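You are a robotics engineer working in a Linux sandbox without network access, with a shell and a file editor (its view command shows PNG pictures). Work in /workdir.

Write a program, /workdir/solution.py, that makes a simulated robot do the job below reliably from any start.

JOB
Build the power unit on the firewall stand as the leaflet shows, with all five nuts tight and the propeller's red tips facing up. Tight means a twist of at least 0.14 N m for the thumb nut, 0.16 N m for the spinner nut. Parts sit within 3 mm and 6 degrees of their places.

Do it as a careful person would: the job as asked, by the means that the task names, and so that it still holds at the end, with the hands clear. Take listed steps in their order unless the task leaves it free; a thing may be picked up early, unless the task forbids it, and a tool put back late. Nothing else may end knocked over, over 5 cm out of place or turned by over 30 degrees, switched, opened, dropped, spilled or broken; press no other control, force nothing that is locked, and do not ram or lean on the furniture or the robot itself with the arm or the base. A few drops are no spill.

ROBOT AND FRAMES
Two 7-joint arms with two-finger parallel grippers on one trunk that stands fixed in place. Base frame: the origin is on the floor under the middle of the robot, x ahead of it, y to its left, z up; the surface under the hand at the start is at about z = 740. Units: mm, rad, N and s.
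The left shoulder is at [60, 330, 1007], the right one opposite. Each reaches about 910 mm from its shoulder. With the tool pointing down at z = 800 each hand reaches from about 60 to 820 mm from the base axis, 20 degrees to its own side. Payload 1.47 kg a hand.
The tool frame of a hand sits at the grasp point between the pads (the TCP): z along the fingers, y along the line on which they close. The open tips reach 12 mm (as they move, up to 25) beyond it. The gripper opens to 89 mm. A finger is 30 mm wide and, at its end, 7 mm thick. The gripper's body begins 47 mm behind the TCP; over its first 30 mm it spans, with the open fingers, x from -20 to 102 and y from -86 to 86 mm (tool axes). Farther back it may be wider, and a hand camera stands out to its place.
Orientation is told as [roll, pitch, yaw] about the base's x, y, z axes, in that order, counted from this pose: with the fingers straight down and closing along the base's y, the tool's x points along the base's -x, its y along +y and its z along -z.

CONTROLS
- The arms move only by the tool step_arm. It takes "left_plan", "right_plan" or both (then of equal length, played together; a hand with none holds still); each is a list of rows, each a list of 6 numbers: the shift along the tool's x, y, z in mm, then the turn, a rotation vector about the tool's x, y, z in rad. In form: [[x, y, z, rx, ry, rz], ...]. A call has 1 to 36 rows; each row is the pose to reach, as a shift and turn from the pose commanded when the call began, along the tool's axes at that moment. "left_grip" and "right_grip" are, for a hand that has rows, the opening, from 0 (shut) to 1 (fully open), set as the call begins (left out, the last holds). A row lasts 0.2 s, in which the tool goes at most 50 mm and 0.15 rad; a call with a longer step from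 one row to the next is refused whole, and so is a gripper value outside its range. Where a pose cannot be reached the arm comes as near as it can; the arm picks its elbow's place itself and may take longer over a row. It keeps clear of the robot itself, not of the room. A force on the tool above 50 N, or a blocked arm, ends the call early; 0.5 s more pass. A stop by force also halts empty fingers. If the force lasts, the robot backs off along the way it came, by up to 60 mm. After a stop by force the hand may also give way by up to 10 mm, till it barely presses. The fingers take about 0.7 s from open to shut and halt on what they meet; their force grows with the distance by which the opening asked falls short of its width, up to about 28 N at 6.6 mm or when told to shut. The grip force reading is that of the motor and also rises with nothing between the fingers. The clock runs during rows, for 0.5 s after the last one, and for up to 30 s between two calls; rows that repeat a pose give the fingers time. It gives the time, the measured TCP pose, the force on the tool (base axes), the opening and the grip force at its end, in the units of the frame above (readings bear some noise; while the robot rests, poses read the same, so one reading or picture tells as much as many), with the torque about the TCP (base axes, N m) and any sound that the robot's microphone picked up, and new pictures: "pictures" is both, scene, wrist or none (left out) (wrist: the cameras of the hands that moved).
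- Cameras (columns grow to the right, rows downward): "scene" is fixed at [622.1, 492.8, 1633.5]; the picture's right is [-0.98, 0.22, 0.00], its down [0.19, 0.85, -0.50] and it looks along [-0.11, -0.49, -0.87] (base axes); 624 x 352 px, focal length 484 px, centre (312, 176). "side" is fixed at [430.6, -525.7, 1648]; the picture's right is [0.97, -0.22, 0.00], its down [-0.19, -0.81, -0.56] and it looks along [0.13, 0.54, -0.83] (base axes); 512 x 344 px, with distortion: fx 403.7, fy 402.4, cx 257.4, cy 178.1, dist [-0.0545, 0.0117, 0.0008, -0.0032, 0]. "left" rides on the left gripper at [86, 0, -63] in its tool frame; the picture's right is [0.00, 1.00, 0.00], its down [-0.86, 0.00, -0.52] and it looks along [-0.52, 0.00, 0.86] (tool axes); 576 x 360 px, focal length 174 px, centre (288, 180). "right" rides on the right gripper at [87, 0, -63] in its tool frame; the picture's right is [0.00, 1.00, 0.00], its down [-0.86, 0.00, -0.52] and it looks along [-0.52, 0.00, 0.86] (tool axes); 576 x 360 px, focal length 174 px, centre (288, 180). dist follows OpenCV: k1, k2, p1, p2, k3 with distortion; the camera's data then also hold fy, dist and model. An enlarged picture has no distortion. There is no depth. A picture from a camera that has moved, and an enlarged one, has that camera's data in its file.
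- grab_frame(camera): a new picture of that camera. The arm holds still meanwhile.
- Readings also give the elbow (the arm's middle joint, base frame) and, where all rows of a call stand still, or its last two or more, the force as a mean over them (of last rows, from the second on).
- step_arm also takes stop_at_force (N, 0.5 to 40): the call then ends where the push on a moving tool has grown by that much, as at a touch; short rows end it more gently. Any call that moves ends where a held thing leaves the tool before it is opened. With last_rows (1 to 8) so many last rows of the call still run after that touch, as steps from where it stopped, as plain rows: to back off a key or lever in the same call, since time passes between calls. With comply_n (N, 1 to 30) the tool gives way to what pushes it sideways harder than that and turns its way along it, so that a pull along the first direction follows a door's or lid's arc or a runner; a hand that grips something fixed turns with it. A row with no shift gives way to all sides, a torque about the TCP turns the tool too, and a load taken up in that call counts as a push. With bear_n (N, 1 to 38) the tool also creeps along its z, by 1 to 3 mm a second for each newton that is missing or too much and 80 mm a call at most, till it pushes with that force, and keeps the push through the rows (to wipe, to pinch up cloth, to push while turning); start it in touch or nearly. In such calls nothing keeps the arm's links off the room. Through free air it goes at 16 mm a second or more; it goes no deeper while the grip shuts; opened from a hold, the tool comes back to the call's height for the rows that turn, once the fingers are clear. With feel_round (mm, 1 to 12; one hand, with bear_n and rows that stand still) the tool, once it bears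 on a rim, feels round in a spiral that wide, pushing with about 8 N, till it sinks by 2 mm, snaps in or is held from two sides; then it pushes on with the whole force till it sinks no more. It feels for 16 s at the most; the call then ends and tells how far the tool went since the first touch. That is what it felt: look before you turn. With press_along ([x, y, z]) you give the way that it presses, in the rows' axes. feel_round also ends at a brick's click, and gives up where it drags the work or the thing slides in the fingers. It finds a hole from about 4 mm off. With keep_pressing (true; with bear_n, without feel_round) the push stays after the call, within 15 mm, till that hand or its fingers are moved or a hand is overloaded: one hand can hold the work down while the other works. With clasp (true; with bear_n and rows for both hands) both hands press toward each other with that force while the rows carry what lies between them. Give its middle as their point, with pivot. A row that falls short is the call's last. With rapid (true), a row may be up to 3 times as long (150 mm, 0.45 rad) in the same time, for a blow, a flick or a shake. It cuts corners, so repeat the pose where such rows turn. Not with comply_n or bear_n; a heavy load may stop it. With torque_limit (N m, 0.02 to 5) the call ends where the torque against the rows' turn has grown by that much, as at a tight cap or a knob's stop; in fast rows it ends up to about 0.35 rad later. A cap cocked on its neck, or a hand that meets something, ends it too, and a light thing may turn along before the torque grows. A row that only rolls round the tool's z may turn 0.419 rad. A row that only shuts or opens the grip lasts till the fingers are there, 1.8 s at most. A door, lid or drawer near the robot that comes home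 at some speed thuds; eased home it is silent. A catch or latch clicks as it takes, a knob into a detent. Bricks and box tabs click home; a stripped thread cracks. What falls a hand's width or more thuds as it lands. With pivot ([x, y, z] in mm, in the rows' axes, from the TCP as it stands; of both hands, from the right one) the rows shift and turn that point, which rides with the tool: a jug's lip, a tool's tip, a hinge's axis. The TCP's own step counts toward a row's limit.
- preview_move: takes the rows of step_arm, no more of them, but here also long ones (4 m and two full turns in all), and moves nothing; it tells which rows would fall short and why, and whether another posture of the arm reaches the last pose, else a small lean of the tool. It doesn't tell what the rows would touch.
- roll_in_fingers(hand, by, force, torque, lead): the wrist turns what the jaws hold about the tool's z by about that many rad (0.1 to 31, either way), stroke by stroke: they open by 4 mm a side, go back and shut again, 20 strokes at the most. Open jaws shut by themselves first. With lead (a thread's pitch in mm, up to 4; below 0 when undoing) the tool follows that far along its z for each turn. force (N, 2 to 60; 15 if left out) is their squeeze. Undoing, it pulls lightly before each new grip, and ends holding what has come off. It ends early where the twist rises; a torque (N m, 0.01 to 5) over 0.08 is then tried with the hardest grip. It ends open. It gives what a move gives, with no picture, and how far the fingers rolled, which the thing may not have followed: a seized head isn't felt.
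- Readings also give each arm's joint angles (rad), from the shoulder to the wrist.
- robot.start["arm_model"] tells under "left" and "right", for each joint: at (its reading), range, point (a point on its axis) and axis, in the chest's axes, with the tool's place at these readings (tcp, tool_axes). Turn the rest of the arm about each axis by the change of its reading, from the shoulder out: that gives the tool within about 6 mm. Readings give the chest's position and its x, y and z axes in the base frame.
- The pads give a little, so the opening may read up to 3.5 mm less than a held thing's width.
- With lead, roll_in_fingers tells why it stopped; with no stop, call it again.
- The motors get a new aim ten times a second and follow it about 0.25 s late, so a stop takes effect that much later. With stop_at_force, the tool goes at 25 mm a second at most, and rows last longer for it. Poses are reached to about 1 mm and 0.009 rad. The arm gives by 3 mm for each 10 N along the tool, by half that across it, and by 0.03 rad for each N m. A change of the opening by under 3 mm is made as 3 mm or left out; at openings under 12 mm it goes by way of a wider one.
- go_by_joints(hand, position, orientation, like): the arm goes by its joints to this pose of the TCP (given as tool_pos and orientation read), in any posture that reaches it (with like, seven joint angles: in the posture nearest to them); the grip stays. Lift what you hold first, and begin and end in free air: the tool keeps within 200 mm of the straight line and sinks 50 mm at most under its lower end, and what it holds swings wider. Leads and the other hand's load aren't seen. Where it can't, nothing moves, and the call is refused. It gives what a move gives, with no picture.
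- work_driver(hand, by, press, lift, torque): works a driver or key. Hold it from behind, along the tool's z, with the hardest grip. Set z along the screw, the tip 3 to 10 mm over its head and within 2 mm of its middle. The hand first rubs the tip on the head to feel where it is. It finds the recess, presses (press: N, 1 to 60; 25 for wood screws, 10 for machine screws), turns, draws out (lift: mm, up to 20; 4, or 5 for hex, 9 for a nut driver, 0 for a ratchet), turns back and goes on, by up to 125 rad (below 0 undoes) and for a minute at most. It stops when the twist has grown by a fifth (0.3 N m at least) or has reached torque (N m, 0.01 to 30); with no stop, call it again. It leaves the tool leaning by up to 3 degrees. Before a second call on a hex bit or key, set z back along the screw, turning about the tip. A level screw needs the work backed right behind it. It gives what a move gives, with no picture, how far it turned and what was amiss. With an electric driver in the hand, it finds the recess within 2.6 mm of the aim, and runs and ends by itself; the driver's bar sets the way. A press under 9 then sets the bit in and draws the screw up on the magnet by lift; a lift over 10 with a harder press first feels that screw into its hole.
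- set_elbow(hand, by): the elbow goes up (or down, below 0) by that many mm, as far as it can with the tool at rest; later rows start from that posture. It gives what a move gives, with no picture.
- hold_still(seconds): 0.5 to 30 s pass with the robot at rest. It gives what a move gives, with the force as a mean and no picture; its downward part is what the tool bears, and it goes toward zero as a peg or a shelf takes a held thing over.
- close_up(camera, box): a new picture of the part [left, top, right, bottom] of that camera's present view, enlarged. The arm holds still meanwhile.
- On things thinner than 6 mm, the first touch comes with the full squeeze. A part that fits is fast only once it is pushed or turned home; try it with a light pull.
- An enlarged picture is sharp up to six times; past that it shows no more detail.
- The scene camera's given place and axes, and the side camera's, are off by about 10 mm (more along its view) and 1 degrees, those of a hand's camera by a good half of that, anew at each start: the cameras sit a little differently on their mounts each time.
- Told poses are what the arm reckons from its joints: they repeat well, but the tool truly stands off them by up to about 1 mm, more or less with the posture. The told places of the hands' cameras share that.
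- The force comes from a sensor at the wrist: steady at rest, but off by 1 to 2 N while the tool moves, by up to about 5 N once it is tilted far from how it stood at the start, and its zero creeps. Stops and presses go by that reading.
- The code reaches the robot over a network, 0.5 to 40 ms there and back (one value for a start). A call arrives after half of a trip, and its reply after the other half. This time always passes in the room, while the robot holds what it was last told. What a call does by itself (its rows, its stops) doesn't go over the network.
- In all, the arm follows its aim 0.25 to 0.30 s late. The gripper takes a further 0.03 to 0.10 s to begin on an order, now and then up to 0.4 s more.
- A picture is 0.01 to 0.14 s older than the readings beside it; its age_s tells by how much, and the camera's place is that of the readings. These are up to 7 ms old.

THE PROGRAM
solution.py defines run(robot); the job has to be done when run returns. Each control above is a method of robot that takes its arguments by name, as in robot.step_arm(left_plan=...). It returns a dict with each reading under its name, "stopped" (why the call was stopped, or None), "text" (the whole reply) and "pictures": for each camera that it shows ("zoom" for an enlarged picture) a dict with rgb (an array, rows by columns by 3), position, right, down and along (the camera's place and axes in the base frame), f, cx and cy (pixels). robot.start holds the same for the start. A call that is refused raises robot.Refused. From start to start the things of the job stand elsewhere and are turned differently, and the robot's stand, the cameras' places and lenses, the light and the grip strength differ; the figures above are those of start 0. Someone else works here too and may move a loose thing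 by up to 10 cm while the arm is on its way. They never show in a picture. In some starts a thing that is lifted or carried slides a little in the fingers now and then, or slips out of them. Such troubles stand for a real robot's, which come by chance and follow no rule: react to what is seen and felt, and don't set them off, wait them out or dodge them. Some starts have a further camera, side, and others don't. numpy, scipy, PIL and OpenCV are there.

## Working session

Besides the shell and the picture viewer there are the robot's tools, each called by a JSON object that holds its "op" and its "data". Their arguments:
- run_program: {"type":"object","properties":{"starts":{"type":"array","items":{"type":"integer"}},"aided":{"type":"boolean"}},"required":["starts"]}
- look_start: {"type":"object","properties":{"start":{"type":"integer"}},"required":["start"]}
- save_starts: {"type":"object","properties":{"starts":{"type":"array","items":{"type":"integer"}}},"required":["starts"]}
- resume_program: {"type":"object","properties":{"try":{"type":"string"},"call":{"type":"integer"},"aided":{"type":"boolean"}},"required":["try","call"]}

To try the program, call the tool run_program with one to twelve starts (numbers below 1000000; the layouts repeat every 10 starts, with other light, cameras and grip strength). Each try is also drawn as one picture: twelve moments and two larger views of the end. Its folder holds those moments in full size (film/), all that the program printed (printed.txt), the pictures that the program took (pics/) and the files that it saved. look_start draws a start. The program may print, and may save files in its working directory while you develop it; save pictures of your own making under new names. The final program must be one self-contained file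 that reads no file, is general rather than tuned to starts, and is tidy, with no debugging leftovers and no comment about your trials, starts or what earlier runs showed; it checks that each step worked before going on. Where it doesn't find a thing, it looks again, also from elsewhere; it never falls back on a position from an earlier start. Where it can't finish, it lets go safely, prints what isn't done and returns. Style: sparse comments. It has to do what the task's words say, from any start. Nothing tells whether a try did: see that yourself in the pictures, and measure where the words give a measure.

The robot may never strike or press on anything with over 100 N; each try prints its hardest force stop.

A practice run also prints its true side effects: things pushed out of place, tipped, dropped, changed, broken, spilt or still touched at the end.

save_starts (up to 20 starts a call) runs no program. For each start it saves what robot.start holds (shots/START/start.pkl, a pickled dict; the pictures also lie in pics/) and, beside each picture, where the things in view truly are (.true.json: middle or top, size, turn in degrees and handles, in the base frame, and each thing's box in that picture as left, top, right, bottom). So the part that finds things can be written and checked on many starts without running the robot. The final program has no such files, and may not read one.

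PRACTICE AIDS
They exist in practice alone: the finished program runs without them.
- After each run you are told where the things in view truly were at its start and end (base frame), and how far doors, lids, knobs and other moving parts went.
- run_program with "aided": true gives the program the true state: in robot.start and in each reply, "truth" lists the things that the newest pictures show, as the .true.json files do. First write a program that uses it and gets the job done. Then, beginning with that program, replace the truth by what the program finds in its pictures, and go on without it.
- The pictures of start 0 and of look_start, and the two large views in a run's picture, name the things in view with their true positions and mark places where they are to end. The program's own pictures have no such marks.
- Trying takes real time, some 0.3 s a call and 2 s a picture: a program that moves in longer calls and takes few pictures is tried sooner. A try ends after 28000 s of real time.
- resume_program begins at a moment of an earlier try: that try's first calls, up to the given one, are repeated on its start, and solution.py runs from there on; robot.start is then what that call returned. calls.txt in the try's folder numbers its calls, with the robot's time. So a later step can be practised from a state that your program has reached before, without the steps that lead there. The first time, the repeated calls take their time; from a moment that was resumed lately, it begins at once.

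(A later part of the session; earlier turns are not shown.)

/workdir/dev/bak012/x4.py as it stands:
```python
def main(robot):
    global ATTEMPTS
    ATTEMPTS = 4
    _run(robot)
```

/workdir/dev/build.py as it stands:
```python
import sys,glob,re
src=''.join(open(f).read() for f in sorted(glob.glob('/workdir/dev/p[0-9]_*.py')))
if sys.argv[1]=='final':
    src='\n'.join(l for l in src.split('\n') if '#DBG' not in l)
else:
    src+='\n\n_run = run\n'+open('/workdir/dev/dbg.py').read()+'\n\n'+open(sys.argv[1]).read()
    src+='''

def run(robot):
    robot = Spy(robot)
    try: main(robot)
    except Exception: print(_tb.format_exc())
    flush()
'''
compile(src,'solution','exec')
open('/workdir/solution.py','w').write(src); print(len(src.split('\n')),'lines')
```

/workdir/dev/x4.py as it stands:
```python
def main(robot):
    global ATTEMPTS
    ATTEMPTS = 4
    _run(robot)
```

```bash
cd /workdir/dev; cat p8_job.py
```

```text
# ---------------------------------------------------------------- the job

class Seat:
    """Where a part belongs: on a stud or else in the middle, at height z; entry is the top of what it slips over."""

    def __init__(self, kind, z, entry, stud=None, tight=None):
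        self.kind, self.z, self.entry, self.stud, self.tight = kind, z, entry, stud, tight

    def __str__(self):
        name = {"nut": "thumb nut", "spinner": "spinner nut"}.get(self.kind, self.kind)
        return name if self.stud is None else f"{name} on stud {self.stud + 1}"


STUD_ORDER = (0, 3, 1, 2)
SEATS = ([Seat("controller", WALL_Z, WALL_Z + 5)] + [Seat("standoff", WALL_Z, STUD_Z, i) for i in STUD_ORDER]
         + [Seat("motor", MOTOR_Z, STUD_Z)] + [Seat("nut", NUT_Z, STUD_Z, i, 0.14) for i in STUD_ORDER]
         + [Seat("cowl", LIP_Z, SHAFT_Z), Seat("driver", DRIVER_Z, SHAFT_Z), Seat("propeller", PROP_Z, SHAFT_Z),
            Seat("washer", WASHER_Z, SHAFT_Z), Seat("spinner", SPINNER_Z, SHAFT_Z, tight=0.16)])
ATTEMPTS = 6
STROKE_STEP = 0.07
STROKE_GRIPS = (  # lean, and the place along the fingertips that keeps their lower corner next to the nut's axis
    (0.0, 0), (0.0, 7), (0.0, -7), (0.1, -7), (0.2, -8), (0.28, -9), (0.35, -10), (0.5, -11.5), (0.6, -12), (0.7, -12.5))
NUT_PLAY = 7.0


class Job(Handler):
    done = 0

    def seated(self, seat):
        point = self.on_stand(0, 0, seat.z) if seat.stud is None else self.stud(seat.stud, seat.z)
        return Part(seat.kind, point, self.stand[3] + np.pi)

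    def wanted(self):
        """The kinds of the parts that may still be loose."""
        return [seat.kind for i, seat in enumerate(SEATS) if i >= (len(self.built) if seat.tight else self.done)]

    def persist(self, what, action, *arguments):
        """Tries an action again after a mishap, each time with a fresh look round."""
        for attempt in range(ATTEMPTS):
            try:
                if attempt:
                    self.let_go()
                    self.survey(self.wanted(), thorough=attempt > 1)
                return action(*arguments)
            except (Failed, self.robot.Refused) as trouble:
                print(f"{what}: {trouble}")
        raise Failed(f"{what} did not work out")

    # ------------------------------------------------------------ fetching

    def plan_fitting(self, part, seat):
        """The best grip that takes an upright part to its seat, with the hand's yaw there, or None."""
        goal, solids, way_out = self.seated(seat), self.solids(part), self.way_out(part)
        best, plan = -np.inf, None
        for hand, lean in itertools.product(self.hands, LEANS):
            eases = {}
            for grip in carrying_grips(hand, part, lean):
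                yaws = ALL_YAWS
                if part.kind in SYMMETRY:
                    yaws = goal.yaw - grip.turn(lean) + np.arange(0, 6.28, SYMMETRY[part.kind])
                keys = [round(wrap(yaw) / 0.05) for yaw in yaws]
                for key, yaw in zip(keys, yaws):
                    if key not in eases:
                        eases[key] = self.ease(hand, grip.pose(goal.foot, yaw, lean), (seat.entry + 13 - seat.z) * UP,
                                               grip.loose, solids)
                places = [(eases[key], yaw) for key, yaw in zip(keys, yaws) if eases[key] is not None]
                if places and max(places)[0] + 14 - 3 * lean > best:
                    score = self.ease_of_taking(grip, solids, way_out)
                    if score is not None and score + max(places)[0] > best:
                        best, plan = score + max(places)[0], (grip, max(places)[1])
        return plan

    def plan_clearing(self, part):
        """A grip and a pose that take a neighbour away from a part."""
        others = sorted((other for other in self.parts if other is not part and other.kind != "propeller"),
                        key=lambda other: apart(other.middle, part.middle) - other.radius)
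        plans = (self.plan_relay(other) for other in others if apart(other.middle, part.middle) < other.radius + 110)
        return next(filter(None, plans), None)

    def detour(self, part, seat):
        """A grip and a pose that bring a part nearer to being fitted: stood up, set elsewhere or given room."""
        if part.lying:
            plan = self.plan_righting(part) or self.plan_relay(part, self.plan_righting)
        else:
            plan = self.plan_relay(part, lambda moved: self.plan_fitting(moved, seat))
        return plan or self.plan_clearing(part)

    def fetch(self, seat):
        """Picks up a part for a seat; gives the grip and the hand's yaw at the seat."""
        for _ in range(5):
            parts = sorted((part for part in self.parts if part.kind == seat.kind),
                           key=lambda part: apart(part.foot, self.seated(seat).foot))
            if not parts:
                raise Failed("it was not found")
            plan = next(filter(None, (self.plan_fitting(part, seat) for part in parts if not part.lying)), None)
            if plan:
                self.take(plan[0])
                return plan
            plan = next(filter(None, (self.detour(part, seat) for part in parts)), None)
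            if not plan:
                break
            self.carry(*plan)
        raise Failed("no hand can get to it")

    def is_shut_in(self, part):
        """Whether the growing unit will be in the way of every ordinary grip on a loose part."""
        last = max(i for i, seat in enumerate(SEATS) if seat.kind == part.kind)
        solids = self.solids(part) + [solid for seat in SEATS[:last] for solid in self.seated(seat).solids()]
        grips = (grip for lean in LEANS for hand in self.hands for grip in carrying_grips(hand, part, lean))
        way_out = self.way_out(part)
        return all(self.ease_of_taking(grip, solids, way_out) is None for grip in grips)

    def make_room(self):
        for _ in range(6):
            parts = (part for part in self.parts if apart(part.middle, self.stand) < 220 and self.is_shut_in(part))
            plan = next(filter(None, (self.plan_relay(part) or self.plan_clearing(part) for part in parts)), None)
            if not plan:
                return
            say("make room", plan[0].part.kind, plan[0].part.foot)  #DBG
            self.carry(*plan)

    # ------------------------------------------------------------ fitting

    def inspect(self, grip):
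        """Measures how the part sits in the fingers."""
        hand, part = grip.hand, grip.part
        grip.follow(hand.pose)
        part.locate_held(hand.look(part.middle, part.frame), hand.pose[3])
        if part.kind == "propeller":
            part.follow_blades(hand.look())
        before = grip.foot  #DBG
        grip.record(hand.pose)
        say("held", part.kind, grip.foot - before, np.degrees(part.tilt), part.share, true_error(part))  #DBG

    def insert(self, grip, seat, yaw):
        """Lines the part up over its seat and lowers it; tells whether it went in."""
        hand, goal = grip.hand, self.seated(seat)
        self.inspect(grip)
        lean = grip.upright_lean()
        if seat.kind in SYMMETRY:
            yaw += wrap(goal.yaw - grip.turn(lean) - yaw, SYMMETRY[seat.kind])
        pose = grip.pose(at_height(goal.foot, seat.entry + 4), yaw, lean)
        hand.move(pose)
        if apart(hand.tcp, pose) > 0.35:
            hand.move(pose)
        inside = min(seat.entry - 3, WALL_Z - 3 if seat.kind == "cowl" else np.inf)
        for _ in range(3):
            hand.shift((seat.z - 0.5 - grip.foot_height()) * UP, pace=2, stop_at_force=4 if seat.tight else 7)
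            self.check(grip)
            say("  down", hand.tcp[:2] - pose[:2], hand.force, grip.foot_height() - seat.z, bool(hand.stopped))  #DBG
            if grip.foot_height() < (inside if seat.tight else seat.z + 2):
                return True
            hand.play([hand.pose] * 3, bear_n=8, feel_round=3, press_along=(hand.axes.T @ -UP).tolist())
            self.check(grip)
            say("  feel", hand.tcp[:2] - pose[:2], hand.force, grip.foot_height() - seat.z, (hand.stopped or "")[30:110])  #DBG
            if grip.foot_height() > inside:
                break
        return grip.foot_height() < inside

    def find_askew(self, hand, seat):
        """None if the part shows on its seat, from where the hand is or from higher up; else the part as it sits."""
        askew = []
        for height in (None, 170, 230):
            goal, part = self.seated(seat), self.seated(seat)
            if height:
                self.travel(hand, self.vantage(hand, goal.middle, height, (height - 200) / 50), FULL_OPEN)
            score = self.sight(hand, part, 4)
            say("sits", seat.kind, part.foot - goal.foot, np.degrees(wrap(part.yaw - goal.yaw)), score, true_error(goal))  #DBG
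            if score > 0.4 and apart(part.foot, goal.foot) < 2.5 and abs(wrap(part.yaw - goal.yaw)) < 0.08:
                return None
            askew += [part] * int(score > 0.5)
        if len(askew) < 2:
            raise Failed("it does not show on its seat")
        return askew[-1]

    def put_on(self, seat):
        """Takes a part to its seat and lets go of it there; gives the hand."""
        grip, yaw = self.fetch(seat)
        above = at_height(self.seated(seat).foot, seat.entry + 13)
        self.travel(grip.hand, grip.pose(above, yaw, grip.upright_lean()), load=grip.load())
        for _ in range(3):
            self.check(grip)
            if self.insert(grip, seat, yaw):
                self.release(grip)
                self.built.append(self.seated(seat))
                return grip.hand
            grip.hand.shift((above[2] - grip.foot_height()) * UP, pace=10)
        raise Failed("it would not go on")

    def fit(self, seat):
        for _ in range(3):
            hand = self.put_on(seat)
            askew = None if seat.tight else self.find_askew(hand, seat)
            if askew is None:
                return
            self.built.pop()
            self.parts.append(askew)
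        raise Failed("it stays askew")

    # ------------------------------------------------------------ screwing

    def plan_stroke(self):
        """The hand with the best room for a clockwise sweep round the last nut, and its poses, taken from the nut.

        A sweep should span an eighth of a turn, the step at which the knurl settles between the fingers.
        """
        nut, best, plan = self.built[-1], 0.0, None
        solids, shape = self.solids(nut), hand_shape(2 * nut.radius + NUT_PLAY)
        low = nut.foot[2] + (1.6 if nut.kind == "nut" else 4)
        for hand, (lean, along) in itertools.product(self.hands, STROKE_GRIPS):
            poses = [pinch(hand, nut, yaw, lean, 2 * nut.radius, nut.foot, low, along)[0].start
                     for yaw in hand.outward(nut.foot) + np.arange(2.8, -2.8, -STROKE_STEP)]
            rooms, joints = [], None
            for pose in poses:
                joints = hand.solve(lifted(pose, 3 * UP), joints)
                slack, clear = (0, 0) if joints is None else self.room(hand, joints, shape, solids)
                rooms.append(min(slack / 2, clear, 4.4) + 0.001 * min(slack, 2 * clear + 40))
            for first in range(len(poses) - 9):
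                trust = (1 - 0.3 * lean - 0.005 * abs(along)) * 0.7 ** self.repeats(hand, poses[first])
                for count in range(9, min(32, len(poses) - first + 1), 2):
                    room = min(rooms[first:first + count])
                    merit = trust * count / (count + 9) * max(room - 1, 0) ** 0.5 * (1 if count > 12 else 0.5)
                    if merit > best:
                        best, plan = merit, (hand, [lifted(pose, -nut.foot) for pose in poses[first:first + count]])
                        self.why = lean, along, count, room  #DBG
        if plan is None:
            raise Failed("there is no room to turn it")
        return plan

    def unclasp(self, hand):
        """Opens the fingers round the last nut; gives the shift of the hand that would ease the nut's pull on them."""
        force = hand.force
        hand.grip(2 * self.built[-1].radius + NUT_PLAY)
        return 0.08 * hand.axes[:, 1] * ((force - hand.force) @ hand.axes[:, 1])

    def stroke(self, hand, poses, limit):
        """Shuts the fingers on the nut, turns till the twist is at limit, opens them and turns back.

        Gives the angle turned, whether the limit was met, and the shift that would centre the hand better.
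        """
        hand.play(poses[:1] + poses[2::2] + poses[-1:], 0.0, loaded=True, torque_limit=limit)
        stopped, spread = hand.stopped or "", hand.opening - 2 * self.built[-1].radius
        angle = wrap(poses[0][3] - hand.pose[3])
        shift = self.unclasp(hand)
        log("  st", angle, limit, shift / 0.08, spread, hand.tcp - poses[min(max(round(angle / STROKE_STEP), 0), len(poses) - 1)][:3], hand.joints[2], stopped[:70])  #DBG
        if stopped and "torque" not in stopped:
            raise Failed("the hand was held up")
        if not -4.5 < spread < (10 if stopped else 2.5):
            raise Failed("the fingers came off it")
        hand.play(poses[max(round(angle / STROKE_STEP) - 1, 0)::-2] + poses[:1] * 2, loaded=True)
        return angle, bool(stopped) and spread < 2.5, shift

    def tighten(self, hand, sweep, axis, twist):
        """Turns a nut till it resists three strokes in a row with more than twist, then as far as the fingers can."""
        centre, turns, resisted = axis, 0.0, 0
        while resisted < 3:
            if turns > 13:
                raise Failed("it does not get tight")
            poses = [lifted(pose, axis) for pose in sweep[:15 if resisted else None]]
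            angle, met, shift = self.stroke(hand, poses, twist + (0.05 if turns < 9 else 0.01))
            turns, resisted = turns + angle / (2 * np.pi), (resisted + 1) * met
            axis = centre + np.clip(axis + shift * (not met) - centre, -2, 2)
        note_tight(self, hand, turns, axis)  #DBG
        with contextlib.suppress(Failed):
            for first in (0, 2):
                self.stroke(hand, [lifted(pose, axis) for pose in sweep[first:first + 15]], 0.5)
        return axis  #DBG

    def screw(self, seat):
        hand, sweep = self.plan_stroke()
        self.use(hand)
        nut = self.built[-1]
        start = lifted(sweep[0], nut.foot)
        self.remember(hand, start)
        say("stroke", hand.name, start, self.why)  #DBG
        self.travel(hand, lifted(start, 25 * UP), 2 * nut.radius + NUT_PLAY)
        try:
            hand.move(start, pace=4, stop_at_force=6)
            if hand.tcp[2] > start[2] + 2:
                raise Failed("the fingers met something")
            hand.move(start)
            hand.grip(0.0)
            found = hand.opening > 2 * nut.radius - 4.5
            axis = nut.foot + self.unclasp(hand)
            if not found:
                self.built.pop()
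                raise Failed("it is not on its thread")
            axis = (  #DBG
            self.tighten(hand, sweep, axis, seat.tight)
            ); probe(self, hand, sweep, axis, seat)  #DBG
        finally:
            hand.shift(25 * UP)

    # ------------------------------------------------------------ all steps

    def mount(self, seat):
        """Fits a part, unless an earlier attempt has left it on its seat, and tightens it."""
        if not seat.tight and sum(part.kind == seat.kind for part in self.parts) == self.wanted().count(seat.kind):
            del self.built[self.done:]
        if len(self.built) == self.done:
            self.fit(seat)
        if seat.tight:
            self.screw(seat)
        self.done += 1

    def build(self):
        self.find_stand()
        for hand in self.hands[::-1]:
            self.learn_camera(hand)
        self.survey(self.wanted())
        self.persist("making room", self.make_room)
        for seat in SEATS:
            self.persist(seat, self.mount, seat)

    def withdraw(self):
        with contextlib.suppress(Failed, self.robot.Refused):
            self.let_go()
        for hand in self.hands:
            try:
                self.park(hand)
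            except (Failed, self.robot.Refused) as trouble:
                print(f"The {hand.name} hand is not parked, as {trouble}.")


def run(robot):
    job = Job(robot)
    try:
        job.build()
        print("The power unit is built and all five nuts are tight.")
    except (Failed, robot.Refused) as trouble:
        print(f"Stopped, as {trouble}. Not done: {', '.join(str(seat) for seat in SEATS[job.done:])}.")
    if job.stand is not None:
        job.withdraw()
```

```bash
cd /workdir/dev; python3 build.py x4.py
```

```text
1828 lines
```

{"op": "run_program", "data": {"starts": [60,62,66,63,69], "aided": true}}

```text
start 60: the program ran to its end; ended at 2096 s after 1168 calls; force stops 0; side effects: none; picture: runs/016_start60/film.png
truly, at the start (base frame, mm): speed controller middle [534.0, 211.0, 747.0], turned 26.0 degrees; standoff middle [447.0, -150.0, 752.0], turned 146.0 degrees; standoff middle [589.0, -212.0, 752.0], turned 147.0 degrees; standoff middle [475.0, 168.0, 752.0], turned 7.0 degrees; standoff middle [431.0, -51.0, 752.0], turned -56.0 degrees; outrunner motor middle [747.0, -180.0, 786.0], turned -107.0 degrees; round cowl middle [697.0, 182.0, 784.0], turned 29.0 degrees; propeller driver middle [740.0, -323.0, 745.0], turned 77.0 degrees; wooden propeller middle [630.0, -275.0, 768.0], turned -90.0 degrees; propeller washer middle [501.0, -96.0, 758.0], turned -90.0 degrees; thumb nut middle [443.0, -110.0, 746.0], turned 97.0 degrees; thumb nut middle [549.0, 129.0, 749.0], turned 2.0 degrees; thumb nut middle [361.0, -31.0, 746.0], turned -170.0 degrees; thumb nut middle [392.0, 131.0, 746.0], turned 23.0 degrees; spinner nut middle [623.0, -164.0, 752.0], turned 12.0 degrees; peg board middle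 [525.0, 0.0, 749.0], turned -90.0 degrees
truly, at the end (base frame, mm): speed controller middle [690.0, 0.0, 803.0], turned -90.0 degrees; standoff middle [647.0, -42.0, 808.0], turned 138.0 degrees; standoff middle [733.0, -43.0, 808.0], turned 158.0 degrees; standoff middle [732.0, 43.0, 808.0], turned 48.0 degrees; standoff middle [648.0, 42.0, 808.0], turned -36.0 degrees; outrunner motor middle [691.0, -1.0, 867.0], turned -90.0 degrees; round cowl middle [689.0, 1.0, 832.0], turned 9.0 degrees; propeller driver middle [691.0, 0.0, 879.0], turned -174.0 degrees; wooden propeller middle [690.0, 0.0, 890.0], turned -90.0 degrees; propeller washer middle [690.0, 0.0, 898.0], turned -88.0 degrees; thumb nut middle [732.0, 42.0, 830.0], turned 133.0 degrees; thumb nut middle [648.0, -42.0, 830.0], turned -40.0 degrees; thumb nut middle [732.0, -42.0, 830.0], turned 155.0 degrees; thumb nut middle [648.0, 42.0, 830.0], turned -11.0 degrees; spinner nut middle [691.0, -1.0, 919.0], turned -154.0 degrees; main wheel middle [515.0, -361.0, 771.0], turned -90.0 degrees
[1165] The power unit is built and all five nuts are tight.

start 62: the program ran to its end; ended at 2754 s after 1565 calls; force stops 0; side effects: none; picture: runs/016_start62/film.png
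truly, at the start (base frame, mm): speed controller middle [542.0, 259.0, 747.0], turned -164.0 degrees; standoff middle [492.0, 131.0, 752.0], turned 34.0 degrees; standoff middle [603.0, 222.0, 752.0], turned 161.0 degrees; standoff middle [446.0, 123.0, 752.0], turned 132.0 degrees; standoff middle [559.0, -177.0, 752.0], turned 143.0 degrees; outrunner motor middle [798.0, -177.0, 786.0], turned 95.0 degrees; round cowl middle [737.0, 247.0, 784.0], turned -14.0 degrees; propeller driver middle [672.0, -149.0, 745.0], turned 57.0 degrees; wooden propeller middle [598.0, -274.0, 768.0], turned -95.0 degrees; propeller washer middle [551.0, -96.0, 758.0], turned -90.0 degrees; thumb nut middle [716.0, 119.0, 746.0], turned -3.0 degrees; thumb nut middle [635.0, 65.0, 749.0], turned 101.0 degrees; thumb nut middle [455.0, -156.0, 746.0], turned -136.0 degrees; thumb nut middle [618.0, -155.0, 746.0], turned -51.0 degrees; spinner nut middle [617.0, -213.0, 752.0], turned 43.0 degrees; propeller rest middle [598.0, -274.0, 755.0], turned -95.0 degrees
truly, at the end (base frame, mm): speed controller middle [740.0, 1.0, 803.0], turned -90.0 degrees; standoff middle [698.0, 43.0, 808.0], turned 63.0 degrees; standoff middle [782.0, 43.0, 808.0], turned -177.0 degrees; standoff middle [697.0, -42.0, 808.0], turned 99.0 degrees; standoff middle [783.0, -41.0, 808.0], turned 102.0 degrees; outrunner motor middle [740.0, 0.0, 867.0], turned 90.0 degrees; round cowl middle [739.0, 0.0, 832.0], turned -14.0 degrees; propeller driver middle [741.0, 0.0, 879.0], turned 68.0 degrees; wooden propeller middle [740.0, 0.0, 890.0], turned -91.0 degrees; propeller washer middle [740.0, 0.0, 898.0], turned -88.0 degrees; thumb nut middle [698.0, 43.0, 830.0], turned -118.0 degrees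; thumb nut middle [698.0, -42.0, 830.0], turned -5.0 degrees; thumb nut middle [782.0, -42.0, 830.0], turned -101.0 degrees; thumb nut middle [782.0, 43.0, 830.0], turned -52.0 degrees; spinner nut middle [740.0, 0.0, 919.0], turned -144.0 degrees; main wheel middle [565.0, -361.0, 771.0], turned -90.0 degrees
[199] thumb nut on stud 1: the fingers missed it
[809] thumb nut on stud 4: it does not get tight
[1562] The power unit is built and all five nuts are tight.

start 66: the program ran to its end; ended at 2211 s after 1276 calls; force stops 0; side effects: none; picture: runs/016_start66/film.png
truly, at the start (base frame, mm): speed controller middle [574.0, 212.0, 747.0], turned 58.0 degrees; standoff middle [485.0, 68.0, 752.0], turned 161.0 degrees; standoff middle [428.0, 97.0, 752.0], turned 58.0 degrees; standoff middle [627.0, -212.0, 752.0], turned 78.0 degrees; standoff middle [654.0, 119.0, 752.0], turned -26.0 degrees; outrunner motor middle [794.0, -151.0, 786.0], turned 4.0 degrees; round cowl middle [734.0, 241.0, 784.0], turned 107.0 degrees; propeller driver middle [519.0, -158.0, 745.0], turned -7.0 degrees; wooden propeller middle [661.0, -285.0, 768.0], turned -92.0 degrees; propeller washer middle [551.0, -96.0, 758.0], turned -90.0 degrees; thumb nut middle [556.0, -49.0, 754.0], turned 36.0 degrees; thumb nut middle [494.0, -37.0, 746.0], turned 2.0 degrees; thumb nut middle [431.0, 33.0, 746.0], turned -154.0 degrees; thumb nut middle [424.0, -106.0, 746.0], turned -99.0 degrees; spinner nut middle [694.0, -191.0, 752.0], turned 19.0 degrees; peg board middle [575.0, 0.0, 749.0], turned -90.0 degrees
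truly, at the end (base frame, mm): speed controller middle [740.0, -1.0, 803.0], turned -90.0 degrees; standoff middle [697.0, 42.0, 808.0], turned -171.0 degrees; standoff middle [698.0, -42.0, 808.0], turned 29.0 degrees; standoff middle [782.0, -42.0, 808.0], turned 41.0 degrees; standoff middle [783.0, 42.0, 808.0], turned -66.0 degrees; outrunner motor middle [741.0, 0.0, 867.0], turned 0.0 degrees; round cowl middle [739.0, 0.0, 832.0], turned 107.0 degrees; propeller driver middle [740.0, 0.0, 879.0], turned 14.0 degrees; wooden propeller middle [741.0, 0.0, 890.0], turned -90.0 degrees; propeller washer middle [740.0, 0.0, 898.0], turned -89.0 degrees; thumb nut middle [782.0, 42.0, 830.0], turned 47.0 degrees; thumb nut middle [782.0, -42.0, 830.0], turned 26.0 degrees; thumb nut middle [698.0, 42.0, 830.0], turned -151.0 degrees; thumb nut middle [698.0, -42.0, 830.0], turned -168.0 degrees; spinner nut middle [741.0, 0.0, 919.0], turned 128.0 degrees; main wheel middle [565.0, -361.0, 771.0], turned -90.0 degrees
[85] controller: it is no longer where it was seen
[1273] The power unit is built and all five nuts are tight.

start 63: the program ran to its end; ended at 2185 s after 1207 calls; force stops 0; side effects: none; picture: runs/016_start63/film.png
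truly, at the start (base frame, mm): speed controller middle [440.0, 121.0, 747.0], turned 79.0 degrees; standoff middle [633.0, -185.0, 752.0], turned 7.0 degrees; standoff middle [795.0, 99.0, 752.0], turned 48.0 degrees; standoff middle [576.0, -182.0, 752.0], turned 22.0 degrees; standoff middle [413.0, -77.0, 752.0], turned -146.0 degrees; outrunner motor middle [720.0, -225.0, 786.0], turned -90.0 degrees; round cowl middle [683.0, 168.0, 784.0], turned -7.0 degrees; propeller driver middle [807.0, -122.0, 745.0], turned 101.0 degrees; wooden propeller middle [631.0, -338.0, 768.0], turned -88.0 degrees; propeller washer middle [501.0, -146.0, 758.0], turned -90.0 degrees; thumb nut middle [541.0, -233.0, 746.0], turned -146.0 degrees; thumb nut middle [585.0, 13.0, 746.0], turned -150.0 degrees; thumb nut middle [587.0, -77.0, 746.0], turned 16.0 degrees; thumb nut middle [462.0, 232.0, 746.0], turned -129.0 degrees; spinner nut middle [449.0, -226.0, 752.0], turned 150.0 degrees; peg board middle [525.0, -50.0, 749.0], turned -90.0 degrees
truly, at the end (base frame, mm): speed controller middle [689.0, -49.0, 803.0], turned -90.0 degrees; standoff middle [732.0, -92.0, 808.0], turned 15.0 degrees; standoff middle [733.0, -7.0, 808.0], turned 37.0 degrees; standoff middle [648.0, -7.0, 808.0], turned 40.0 degrees; standoff middle [648.0, -92.0, 808.0], turned -166.0 degrees; outrunner motor middle [691.0, -49.0, 867.0], turned -90.0 degrees; round cowl middle [689.0, -50.0, 832.0], turned -29.0 degrees; propeller driver middle [691.0, -49.0, 879.0], turned -47.0 degrees; wooden propeller middle [690.0, -49.0, 890.0], turned -90.0 degrees; propeller washer middle [690.0, -49.0, 898.0], turned -56.0 degrees; thumb nut middle [648.0, -7.0, 830.0], turned -161.0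 degrees; thumb nut middle [732.0, -7.0, 830.0], turned 140.0 degrees; thumb nut middle [732.0, -92.0, 830.0], turned 89.0 degrees; thumb nut middle [648.0, -92.0, 830.0], turned -144.0 degrees; spinner nut middle [691.0, -49.0, 919.0], turned 176.0 degrees; main wheel middle [515.0, -411.0, 771.0], turned -90.0 degrees
[84] making room: the fingers met something
[1202] The power unit is built and all five nuts are tight.

start 69: the program ran to its end; ended at 1940 s after 1070 calls; force stops 0; side effects: none; picture: runs/016_start69/film.png
truly, at the start (base frame, mm): speed controller middle [520.0, 15.0, 747.0], turned 9.0 degrees; standoff middle [388.0, -254.0, 752.0], turned -168.0 degrees; standoff middle [441.0, -165.0, 752.0], turned 116.0 degrees; standoff middle [639.0, -271.0, 752.0], turned 20.0 degrees; standoff middle [611.0, -356.0, 752.0], turned -180.0 degrees; outrunner motor middle [729.0, -325.0, 786.0], turned -89.0 degrees; round cowl middle [726.0, 41.0, 784.0], turned -89.0 degrees; propeller driver middle [713.0, -484.0, 745.0], turned -46.0 degrees; wooden propeller middle [628.0, -430.0, 768.0], turned -89.0 degrees; propeller washer middle [501.0, -246.0, 758.0], turned -90.0 degrees; thumb nut middle [591.0, 91.0, 746.0], turned 164.0 degrees; thumb nut middle [475.0, 80.0, 746.0], turned 57.0 degrees; thumb nut middle [488.0, -104.0, 754.0], turned -163.0 degrees; thumb nut middle [513.0, -331.0, 746.0], turned -54.0 degrees; spinner nut middle [430.0, -338.0, 752.0], turned -84.0 degrees; main wheel middle [515.0, -511.0, 771.0], turned -90.0 degrees
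truly, at the end (base frame, mm): speed controller middle [690.0, -150.0, 803.0], turned -90.0 degrees; standoff middle [648.0, -192.0, 808.0], turned -167.0 degrees; standoff middle [648.0, -107.0, 808.0], turned 107.0 degrees; standoff middle [732.0, -107.0, 808.0], turned 31.0 degrees; standoff middle [733.0, -192.0, 808.0], turned -170.0 degrees; outrunner motor middle [690.0, -150.0, 867.0], turned -90.0 degrees; round cowl middle [689.0, -150.0, 832.0], turned -99.0 degrees; propeller driver middle [691.0, -150.0, 879.0], turned 14.0 degrees; wooden propeller middle [690.0, -150.0, 890.0], turned -90.0 degrees; propeller washer middle [690.0, -149.0, 898.0], turned -101.0 degrees; thumb nut middle [732.0, -107.0, 830.0], turned 140.0 degrees; thumb nut middle [648.0, -192.0, 830.0], turned 37.0 degrees; thumb nut middle [648.0, -107.0, 830.0], turned -179.0 degrees; thumb nut middle [732.0, -192.0, 830.0], turned -121.0 degrees; spinner nut middle [690.0, -150.0, 919.0], turned -97.0 degrees; main wheel middle [515.0, -511.0, 771.0], turned -90.0 degrees
[1066] The power unit is built and all five nuts are tight.
```

```bash
cd /workdir/runs; for s in 60 62 66 63 69; do echo == $s; grep -E "stroke|tight after|snug|undo|again|SOUND|MOVED|PRINT|refused|travel:" 016_start$s/log.txt | cut -c1-250; done
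```

```text
== 60
[207 293s] stroke left [726.05  45.14 854.38   2.46   0.7 ] (0.7, -12.5, 15, np.float64(4.410723828156339))
[350 584s] tight after 6.84 [ 0.65  0.12 -0.01] [732.  42. 830.] y-227
[357 596s] snug [732.  42. 830.] y-228 
[390 627s] undo [ 0.15  0.08 -0.01  0.09  0.04  0.03  0.02  0.   -0.09 -0.11 -0.08 -0.06  0.09  0.17  0.2   0.15  0.26  0.19  0.12  0.14  0.15  0.15  0.14  0.04  0.07  0.1   0.05  0.  ] [732.  42. 830.] y-202
[400 643s] tight after 0.23 [ 0.65  0.12 -0.01] [732.  42. 830.] y-225
[407 655s] again [732.  42. 830.] y-228 
[425 680s] stroke right [732.7  -47.9  854.38  -1.48   0.7 ] (0.7, -12.5, 17, np.float64(4.24778456148034))
[541 931s] tight after 6.35 [ 0.63 -1.2  -0.  ] [732. -42. 830.] y-204
[548 943s] snug [732. -42. 830.] y-205 
[581 975s] undo [0.03 0.25 0.25 0.3  0.21 0.23 0.22 0.23 0.23 0.21 0.19 0.19 0.16 0.18 0.07 0.11 0.1  0.12 0.12 0.12 0.08 0.07 0.09 0.06 0.1  0.06 0.04 0.08] [732. -42. 830.] y-154
[591 994s] tight after 0.38 [ 0.63 -1.2  -0.  ] [732. -42. 830.] y-204
[598 1006s] again [732. -42. 830.] y-205 
[617 1033s] stroke left [646.26  41.15 850.59   3.31   0.  ] (0.0, 0, 29, np.float64(4.44952571337479))
[691 1227s] tight after 6.02 [ 0.45 -0.09 -0.  ] [648.  42. 830.] y2
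[698 1240s] snug [648.  42. 830.] y-12 
[731 1272s] undo [ 0.   -0.02 -0.02 -0.04 -0.03  0.11  0.2   0.25  0.24  0.2   0.22  0.2   0.19  0.16  0.2   0.13  0.09  0.12  0.09  0.09  0.08  0.06  0.05  0.07  0.05  0.03  0.02  0.  ] [648.  42. 830.] y30
[741 1287s] tight after 0.16 [ 0.45 -0.09 -0.  ] [648.  42. 830.] y1
[748 1301s] again [648.  42. 830.] y-11 
[782 1364s]   feel [0.16 0.45] [-0.5 -0.1  0.1] 3.68  it sank and bears again, or is held from two sides; the commanded pose is now t
[785 1367s] stroke right [647.23 -41.08 850.59  -1.35   0.  ] (0.0, 0, 29, np.float64(4.449528165834017))
[859 1569s] tight after 6.08 [ 0.12 -0.04  0.  ] [648. -42. 830.] y-31
[866 1582s] snug [648. -42. 830.] y-40 
[899 1614s] undo [ 0.06  0.1   0.07  0.    0.07  0.    0.01 -0.11  0.   -0.08 -0.12 -0.03  0.09  0.15  0.21  0.22  0.16  0.18  0.14  0.14  0.16  0.15  0.12  0.11  0.08  0.09  0.05  0.08] [648. -42. 830.] y-13
[909 1628s] tight after 0.15 [ 0.12 -0.04  0.  ] [648. -42. 830.] y-30
[916 1640s] again [648. -42. 830.] y-40 
[1037 1825s] stroke right [689.92   4.09 931.32  -1.61   0.2 ] (0.2, -8, 31, np.float64(4.412768069754369))
[1107 2019s] tight after 6.11 [ 0.53  0.27 -0.  ] [691.   -1.  918.5] y-152
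[1114 2032s] snug [691.   -1.  918.5] y-154 [690.   0. 890.] y0
[1147 2065s] undo [ 0.11  0.05  0.09  0.07  0.03  0.05 -0.01  0.09  0.31  0.3   0.3   0.29  0.28  0.25  0.22  0.21  0.18  0.16  0.11  0.11  0.08  0.05  0.04  0.03  0.03  0.03  0.05  0.04] [691.   -1.  918.5] y-115
[1157 2077s] tight after 0.09 [ 0.53  0.27 -0.  ] [691.   -1.  918.5] y-154
[1164 2090s] again [691.   -1.  918.5] y-154 [690.   0. 890.] y0
[1165 2091s] PRINT The power unit is built and all five nuts are tight.
== 62
[111 155s]   feel [-2.1   0.36] [ 0.3 -0.4  0.7] -0.6 it sank and bears again, or is held from two sides; the commanded pose is now th
[199 282s] PRINT thumb nut on stud 1: the fingers missed it
[256 348s] stroke left [776.11  46.36 854.38   2.55   0.7 ] (0.7, -12.5, 13, np.float64(4.40920646695903))
[420 657s] tight after 6.56 [1.97 0.43 0.  ] [782.  43. 830.] y-51
[427 668s] snug [782.  43. 830.] y-53 
[456 698s] undo [-0.1  -0.04  0.04  0.09  0.18  0.29  0.22  0.16  0.18  0.16  0.05  0.07  0.14  0.09  0.06  0.05  0.07  0.01 -0.01 -0.02 -0.02 -0.02 -0.06 -0.06] [782.  43. 830.] y-14
[469 715s] tight after 0.14 [ 1.72  0.39 -0.  ] [782.  43. 830.] y-51
[476 726s] again [782.  43. 830.] y-53 
[495 755s] stroke right [781.49 -47.69 854.38  -1.78   0.7 ] (0.7, -12.5, 13, np.float64(3.536896876126528))
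[809 1380s] PRINT thumb nut on stud 4: it does not get tight
[850 1422s] stroke right [781.94 -47.77 854.38  -1.71   0.7 ] (0.7, -12.5, 13, np.float64(4.060040969725026))
[875 1466s] tight after 0.59 [-0.08 -0.09 -0.  ] [782. -42. 830.] y-100
[882 1478s] snug [782. -42. 830.] y-100 
[911 1507s] undo [ 0.08  0.07  0.02 -0.08  0.05 -0.02 -0.07 -0.05 -0.17 -0.17 -0.08  0.04  0.19  0.19  0.25  0.18  0.15  0.13  0.18  0.09  0.09  0.09  0.07 -0.02] [782. -42. 830.] y-99
[978 1638s] tight after 2.61 [ 0.09 -0.34 -0.  ] [782. -42. 830.] y-101
[985 1649s] again [782. -42. 830.] y-102 
[1005 1679s] stroke left [696.69  42.77 850.59   3.35   0.  ] (0.0, 0, 29, np.float64(4.414704515352314))
[1079 1877s] tight after 6.11 [ 1.32 -0.22  0.  ] [698.  43. 830.] y-113
[1086 1890s] snug [698.  43. 830.] y-118 
[1119 1923s] undo [ 0.2   0.18  0.13  0.16  0.15  0.17  0.1   0.12  0.12  0.03  0.01  0.03  0.01  0.02 -0.05 -0.04 -0.08 -0.11 -0.01  0.11  0.17  0.18  0.17  0.16  0.17  0.15  0.18  0.13] [698.  43. 830.] y-103
[1129 1935s] tight after 0.09 [ 1.32 -0.22  0.  ] [698.  43. 830.] y-115
[1136 1948s] again [698.  43. 830.] y-118 
[1183 2021s] stroke right [698.   -41.37 850.59  -1.39   0.  ] (0.0, 0, 29, np.float64(4.413502672994035))
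[1257 2223s] tight after 6.23 [-0.45 -1.18  0.  ] [698. -42. 830.] y1
[1264 2237s] snug [698. -42. 830.] y-5 
[1297 2269s] undo [ 0.03  0.05 -0.01  0.    0.   -0.04 -0.1  -0.01  0.09  0.16  0.24  0.21  0.21  0.22  0.16  0.17  0.15  0.11  0.1   0.11  0.07  0.09  0.06  0.07  0.05  0.04  0.03  0.03] [698. -42. 830.] y31
[1307 2283s] tight after 0.16 [-0.45 -1.18  0.  ] [698. -42. 830.] y2
[1314 2296s] again [698. -42. 830.] y-5 
[1430 2473s] stroke left [737.53  -0.59 932.98   3.67   0.5 ] (0.5, -11.5, 29, np.float64(4.410593812186691))
[1504 2673s] tight after 6.22 [ 1.72  0.03 -0.  ] [740.    0.  918.5] y-144
[1511 2686s] snug [740.    0.  918.5] y-144 [740.   0. 890.] y-1
[1544 2719s] undo [0.31 0.31 0.3  0.28 0.25 0.22 0.21 0.17 0.15 0.14 0.11 0.08 0.05 0.04 0.02 0.02 0.   0.   0.02 0.   0.01 0.01 0.01 0.02 0.03 0.03 0.02 0.01] [740.    0.  919.5] y-85
[1554 2735s] tight after 0.29 [ 1.72  0.03 -0.  ] [740.    0.  918.5] y-144
[1561 2748s] again [740.    0.  918.5] y-144 [740.   0. 890.] y-1
[1562 2750s] PRINT The power unit is built and all five nuts are tight.
== 66
[85 110s] PRINT controller: it is no longer where it was seen
[253 351s] stroke left [776.18  45.43 854.38   2.55   0.7 ] (0.7, -12.5, 13, np.float64(4.40893104225999))
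[414 654s] tight after 6.64 [ 2.08  0.45 -0.01] [782.  42. 830.] y48
[421 666s] snug [782.  42. 830.] y47 
[450 694s] undo [ 0.14  0.05  0.    0.   -0.09 -0.06 -0.09  0.13  0.13  0.27  0.35  0.36  0.26  0.17  0.31  0.17  0.19  0.18  0.15  0.1   0.13  0.12  0.08  0.11] [782.  42. 830.] y75
[460 707s] tight after 0.1 [ 2.08  0.45 -0.01] [782.  42. 830.] y50
[467 718s] again [782.  42. 830.] y47 
[487 746s] stroke right [781.14 -48.62 854.38  -1.71   0.7 ] (0.7, -12.5, 13, np.float64(3.9013611640863393))
[648 1055s] tight after 6.61 [-0.07  0.26 -0.  ] [782. -42. 830.] y27
[655 1066s] snug [782. -42. 830.] y26 
[684 1095s] undo [ 0.    0.04  0.05 -0.05 -0.03  0.04  0.14  0.18  0.25  0.29  0.4   0.29  0.27  0.32  0.23  0.26  0.24  0.15  0.2   0.21  0.19  0.17  0.2   0.15] [782. -42. 830.] y56
[694 1109s] tight after 0.18 [-0.07  0.26 -0.  ] [782. -42. 830.] y26
[701 1121s] again [782. -42. 830.] y26 
[719 1149s]   feel [-0.53  1.  ] [-0.3  0.   1.3] 4.27 it sank and bears again, or is held from two sides; the commanded pose is now th
[722 1153s] stroke left [696.77  41.59 850.59   3.35   0.  ] (0.0, 0, 29, np.float64(4.414340623994755))
[796 1348s] tight after 6.01 [ 0.87 -0.15  0.  ] [698.  42. 830.] y-144
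[803 1361s] snug [698.  42. 830.] y-151 
[836 1394s] undo [-0.03  0.07  0.13  0.17  0.26  0.26  0.27  0.16  0.23  0.17  0.17  0.21  0.14  0.17  0.11  0.1   0.12  0.09  0.09  0.08  0.09  0.07  0.03  0.03  0.04  0.03  0.04  0.02] [698.  42. 830.] y-102
[846 1406s] tight after 0.1 [ 0.87 -0.15  0.  ] [698.  42. 830.] y-144
[853 1420s] again [698.  42. 830.] y-151 
[871 1450s]   feel [-0.29  0.11] [ 0.3 -0.1  0.9] 4.58  it sank and bears again, or is held from two sides; the commanded pose is now t
[874 1453s] stroke right [697.21 -42.07 850.59  -1.39   0.  ] (0.0, 0, 29, np.float64(4.414425226952799))
[948 1657s] tight after 6.14 [ 0.32  0.83 -0.  ] [698. -42. 830.] y-161
[955 1670s] snug [698. -42. 830.] y-168 
[988 1702s] undo [ 0.21  0.21  0.18  0.22  0.2   0.19  0.13  0.13  0.1   0.    0.04  0.04  0.05 -0.01  0.02 -0.07  0.    0.15  0.2   0.17  0.18  0.23  0.12  0.15  0.11  0.16  0.14  0.09] [698. -42. 830.] y-149
[998 1715s] tight after 0.08 [ 0.32  0.83 -0.  ] [698. -42. 830.] y-160
[1005 1727s] again [698. -42. 830.] y-168 
[1142 1934s] stroke right [739.42  -1.48 932.98  -1.71   0.5 ] (0.5, -11.5, 29, np.float64(4.410449206019766))
[1215 2131s] tight after 6.11 [ 0.9   1.12 -0.  ] [741.    0.  918.5] y-232
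[1222 2144s] snug [741.    0.  918.5] y-232 [741.   0. 890.] y0
[1255 2176s] undo [0.26 0.29 0.29 0.27 0.25 0.24 0.21 0.18 0.17 0.12 0.12 0.1  0.07 0.03 0.03 0.04 0.03 0.04 0.05 0.05 0.06 0.04 0.06 0.06 0.06 0.06 0.09 0.07] [741.    0.  919.5] y-176
[1265 2193s] tight after 0.31 [ 0.9   1.12 -0.  ] [741.    0.  918.5] y-232
[1272 2206s] again [741.    0.  918.5] y-232 [741.   0. 890.] y0
[1273 2206s] PRINT The power unit is built and all five nuts are tight.
== 63
[84 114s] PRINT making room: the fingers met something
[152 217s]   feel [-1.82  0.14] [ 0.  -0.2  0.9] -0.36  it sank and bears again, or is held from two sides; the commanded pose is now t
[193 282s]   feel [-1.05 -0.66] [ 0.4  0.1 -0.1] -0.92  it sank and bears again, or is held from two sides; the commanded pose is now t
[270 398s]   feel [-0.61 -0.25] [-1.2 -0.5  1.1] 4.53 it sank and bears again, or is held from two sides; the commanded pose is now th
[276 407s] stroke right [732.41  -6.68 853.77  -1.86   0.28] (0.28, -9, 17, np.float64(4.412910391649337))
[388 649s] tight after 5.83 [ 0.31 -0.69 -0.  ] [732.  -7. 830.] y-215
[395 662s] snug [732.  -7. 830.] y-221 
[428 696s] undo [-0.03 -0.05 -0.09  0.04  0.1   0.14  0.28  0.18  0.21  0.2   0.17  0.18  0.12  0.16  0.13  0.13  0.13  0.11  0.07  0.06  0.06  0.06  0.05  0.04  0.04  0.02  0.03  0.03] [732.  -7. 830.] y-176
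[438 709s] tight after 0.1 [ 0.31 -0.69 -0.  ] [732.  -7. 830.] y-211
[445 723s] again [732.  -7. 830.] y-221 
[455 740s] refused [ 0.51  0.23 -0.    2.21 -1.88  0.4   2.23] [ 0.08  0.86 -0.01  1.13  0.97  1.27 -1.86]
[464 756s] stroke right [736.38 -92.29 851.97  -2.94   0.1 ] (0.1, -7, 15, np.float64(4.410824509530215))
[604 1041s] tight after 6.61 [ 0.72  0.89 -0.  ] [732. -92. 830.] y-266
[611 1054s] snug [732. -92. 830.] y88 
[644 1088s] undo [ 0.09  0.01 -0.02 -0.03 -0.03 -0.03 -0.1  -0.09  0.    0.1   0.18  0.19  0.25  0.23  0.2   0.16  0.19  0.15  0.1   0.16  0.13  0.08  0.07  0.09  0.09  0.06  0.06  0.04] [732. -92. 830.] y-238
[654 1103s] tight after 0.17 [ 0.72  0.89 -0.  ] [732. -92. 830.] y-258
[661 1116s] again [732. -92. 830.] y89 
[684 1152s] stroke right [647.06  -8.4  850.59  -2.92   0.  ] (0.0, 0, 29, np.float64(4.4403354163452855))
[757 1354s] tight after 6.12 [ 1.18 -0.05 -0.01] [648.  -7. 830.] y-155
[764 1368s] snug [648.  -7. 830.] y-161 
[797 1401s] undo [ 0.21  0.17  0.16  0.13  0.15  0.16  0.17  0.11  0.09  0.07  0.09  0.04  0.06 -0.01  0.   -0.02 -0.04 -0.09 -0.05  0.08  0.14  0.18  0.21  0.21  0.19  0.1   0.08  0.11] [648.  -7. 830.] y-147
[807 1413s] tight after 0.07 [ 1.18 -0.05 -0.01] [648.  -7. 830.] y-158
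[814 1427s] again [648.  -7. 830.] y-161 
[831 1457s]   feel [-0.45 -0.02] [ 0.3  1.  -1.3] 3.4  it sank and bears again, or is held from two sides; the commanded pose is now t
[834 1460s] stroke right [647.14 -93.28 850.59  -1.36   0.  ] (0.0, 0, 29, np.float64(4.44953043104325))
[908 1658s] tight after 6.02 [0.26 0.49 0.  ] [648. -92. 830.] y-134
[915 1673s] snug [648. -92. 830.] y-144 
[948 1706s] undo [-0.04 -0.05 -0.09 -0.1  -0.03  0.12  0.15  0.2   0.21  0.15  0.17  0.16  0.13  0.14  0.14  0.09  0.08  0.08  0.07  0.07  0.04  0.05  0.05  0.03  0.04  0.01  0.03  0.02] [648. -92. 830.] y-102
[958 1719s] tight after 0.09 [0.26 0.49 0.  ] [648. -92. 830.] y-134
[965 1733s] again [648. -92. 830.] y-144 
[1052 1862s] refused [ 0.3   0.06  0.08  2.52 -0.65  0.6  -1.19] [ 1.23  0.24  0.01  2.44 -1.33  1.16  2.63]
[1076 1901s] stroke right [689.52 -50.8  928.83   0.08   0.  ] (0.0, 0, 31, np.float64(4.409451228827326))
[1144 2100s] tight after 6.13 [ 1.46 -0.52 -0.  ] [691.  -49.  918.5] y-174
[1151 2115s] snug [691.  -49.  918.5] y-184 [690. -49. 890.] y0
[1184 2148s] undo [0.2  0.18 0.17 0.11 0.11 0.   0.02 0.01 0.03 0.01 0.02 0.19 0.29 0.29 0.3  0.29 0.27 0.24 0.22 0.2  0.18 0.15 0.12 0.11 0.07 0.05 0.03 0.02] [691.  -49.  918.5] y-153
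[1194 2163s] tight after 0.17 [ 1.46 -0.52 -0.  ] [691.  -49.  918.5] y-175
[1201 2178s] again [691.  -49.  918.5] y-184 [690. -49. 890.] y0
[1202 2179s] PRINT The power unit is built and all five nuts are tight.
== 69
[247 325s] stroke right [ 733.12 -101.61  851.97   -1.49    0.1 ] (0.1, -7, 27, np.float64(4.409986446739351))
[247 325s] travel: none 20 [ 734.   -105.5   874.     -2.45    0.19] [ 733.12 -101.61  876.97   -1.49    0.1 ]
[326 535s] tight after 6.32 [-0.49 -0.91 -0.  ] [ 732. -107.  830.] y-214
[333 548s] snug [ 732. -107.  830.] y-221 
[366 581s] undo [ 0.15  0.23  0.18  0.18  0.08  0.07  0.07  0.11  0.06  0.06  0.01  0.01  0.   -0.05 -0.04  0.04  0.13  0.18  0.23  0.22  0.17  0.15  0.13  0.15  0.13  0.1   0.11  0.09] [ 732. -107.  830.] y-201
[376 593s] tight after 0.09 [-0.49 -0.91 -0.  ] [ 732. -107.  830.] y-213
[383 606s] again [ 732. -107.  830.] y-221 
[398 634s]   feel [-1.26  0.2 ] [-0.2  0.8  0.6] 3.92  it sank and bears again, or is held from two sides; the commanded pose is now t
[401 638s] stroke right [ 733.75 -190.92  850.59   -2.94    0.  ] (0.0, 0, 29, np.float64(4.42399908131635))
[475 834s] tight after 6.14 [-0.96  0.04 -0.  ] [ 732. -192.  830.] y-114
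[482 847s] snug [ 732. -192.  830.] y-122 
[515 881s] undo [ 0.2   0.19  0.2   0.17  0.16  0.12  0.1   0.07  0.12  0.08  0.03  0.03 -0.04 -0.01 -0.06 -0.06  0.01  0.14  0.14  0.26  0.23  0.17  0.22  0.19  0.21  0.19  0.19  0.08] [ 732. -192.  830.] y-104
[525 892s] tight after 0.08 [-0.96  0.04 -0.  ] [ 732. -192.  830.] y-115
[532 905s] again [ 732. -192.  830.] y-121 
[554 940s] stroke right [ 648.77 -106.2   850.59   -2.92    0.  ] (0.0, 0, 29, np.float64(4.449529789446492))
[627 1141s] tight after 6.23 [-1.74  0.11 -0.  ] [ 648. -107.  830.] y-168
[634 1154s] snug [ 648. -107.  830.] y-179 
[667 1187s] undo [ 0.06  0.07  0.04  0.04  0.   -0.04 -0.01 -0.02 -0.07  0.02  0.12  0.13  0.22  0.21  0.18  0.2   0.18  0.17  0.14  0.14  0.13  0.09  0.13  0.08  0.05  0.09  0.06  0.05] [ 648. -107.  830.] y-147
[677 1202s] tight after 0.18 [-1.74  0.11 -0.  ] [ 648. -107.  830.] y-169
[684 1215s] again [ 648. -107.  830.] y-179 
[701 1236s] stroke right [ 648.9  -191.19  850.59   -1.37    0.  ] (0.0, 0, 29, np.float64(4.449523988561887))
[775 1433s] tight after 6.1 [-0.54 -1.42 -0.  ] [ 648. -192.  830.] y48
[782 1447s] snug [ 648. -192.  830.] y37 
[815 1480s] undo [ 0.    0.03 -0.06 -0.11 -0.11  0.03  0.08  0.15  0.27  0.25  0.16  0.18  0.17  0.12  0.14  0.12  0.12  0.1   0.09  0.07  0.07  0.05  0.05  0.05  0.04  0.03  0.01  0.  ] [ 648. -192.  830.] y77
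[825 1493s] tight after 0.09 [-0.54 -1.42 -0.  ] [ 648. -192.  830.] y50
[832 1506s] again [ 648. -192.  830.] y37 
[917 1630s] refused [-0.12  0.12 -0.03  2.39  0.33  0.9   0.57] [ 0.33  0.34 -0.    2.4   1.51  1.08 -2.69]
[940 1666s] stroke right [ 691.19 -148.63  928.83   -0.13    0.  ] (0.0, 0, 31, np.float64(4.439832686868218))
[1008 1860s] tight after 6.11 [-1.01  0.55 -0.  ] [ 690.  -150.   918.5] y-94
[1015 1872s] snug [ 690.  -150.   918.5] y-97 [ 690. -150.  890.] y0
[1048 1906s] undo [0.3  0.31 0.31 0.28 0.18 0.24 0.22 0.19 0.17 0.14 0.12 0.1  0.07 0.05 0.03 0.03 0.04 0.04 0.04 0.04 0.04 0.04 0.04 0.04 0.04 0.04 0.04 0.04] [ 690.  -150.   919.5] y-41
[1058 1920s] tight after 0.24 [-1.01  0.55 -0.  ] [ 690.  -150.   918.5] y-92
[1065 1933s] again [ 690.  -150.   918.5] y-97 [ 690. -150.  890.] y0
[1066 1934s] PRINT The power unit is built and all five nuts are tight.
```

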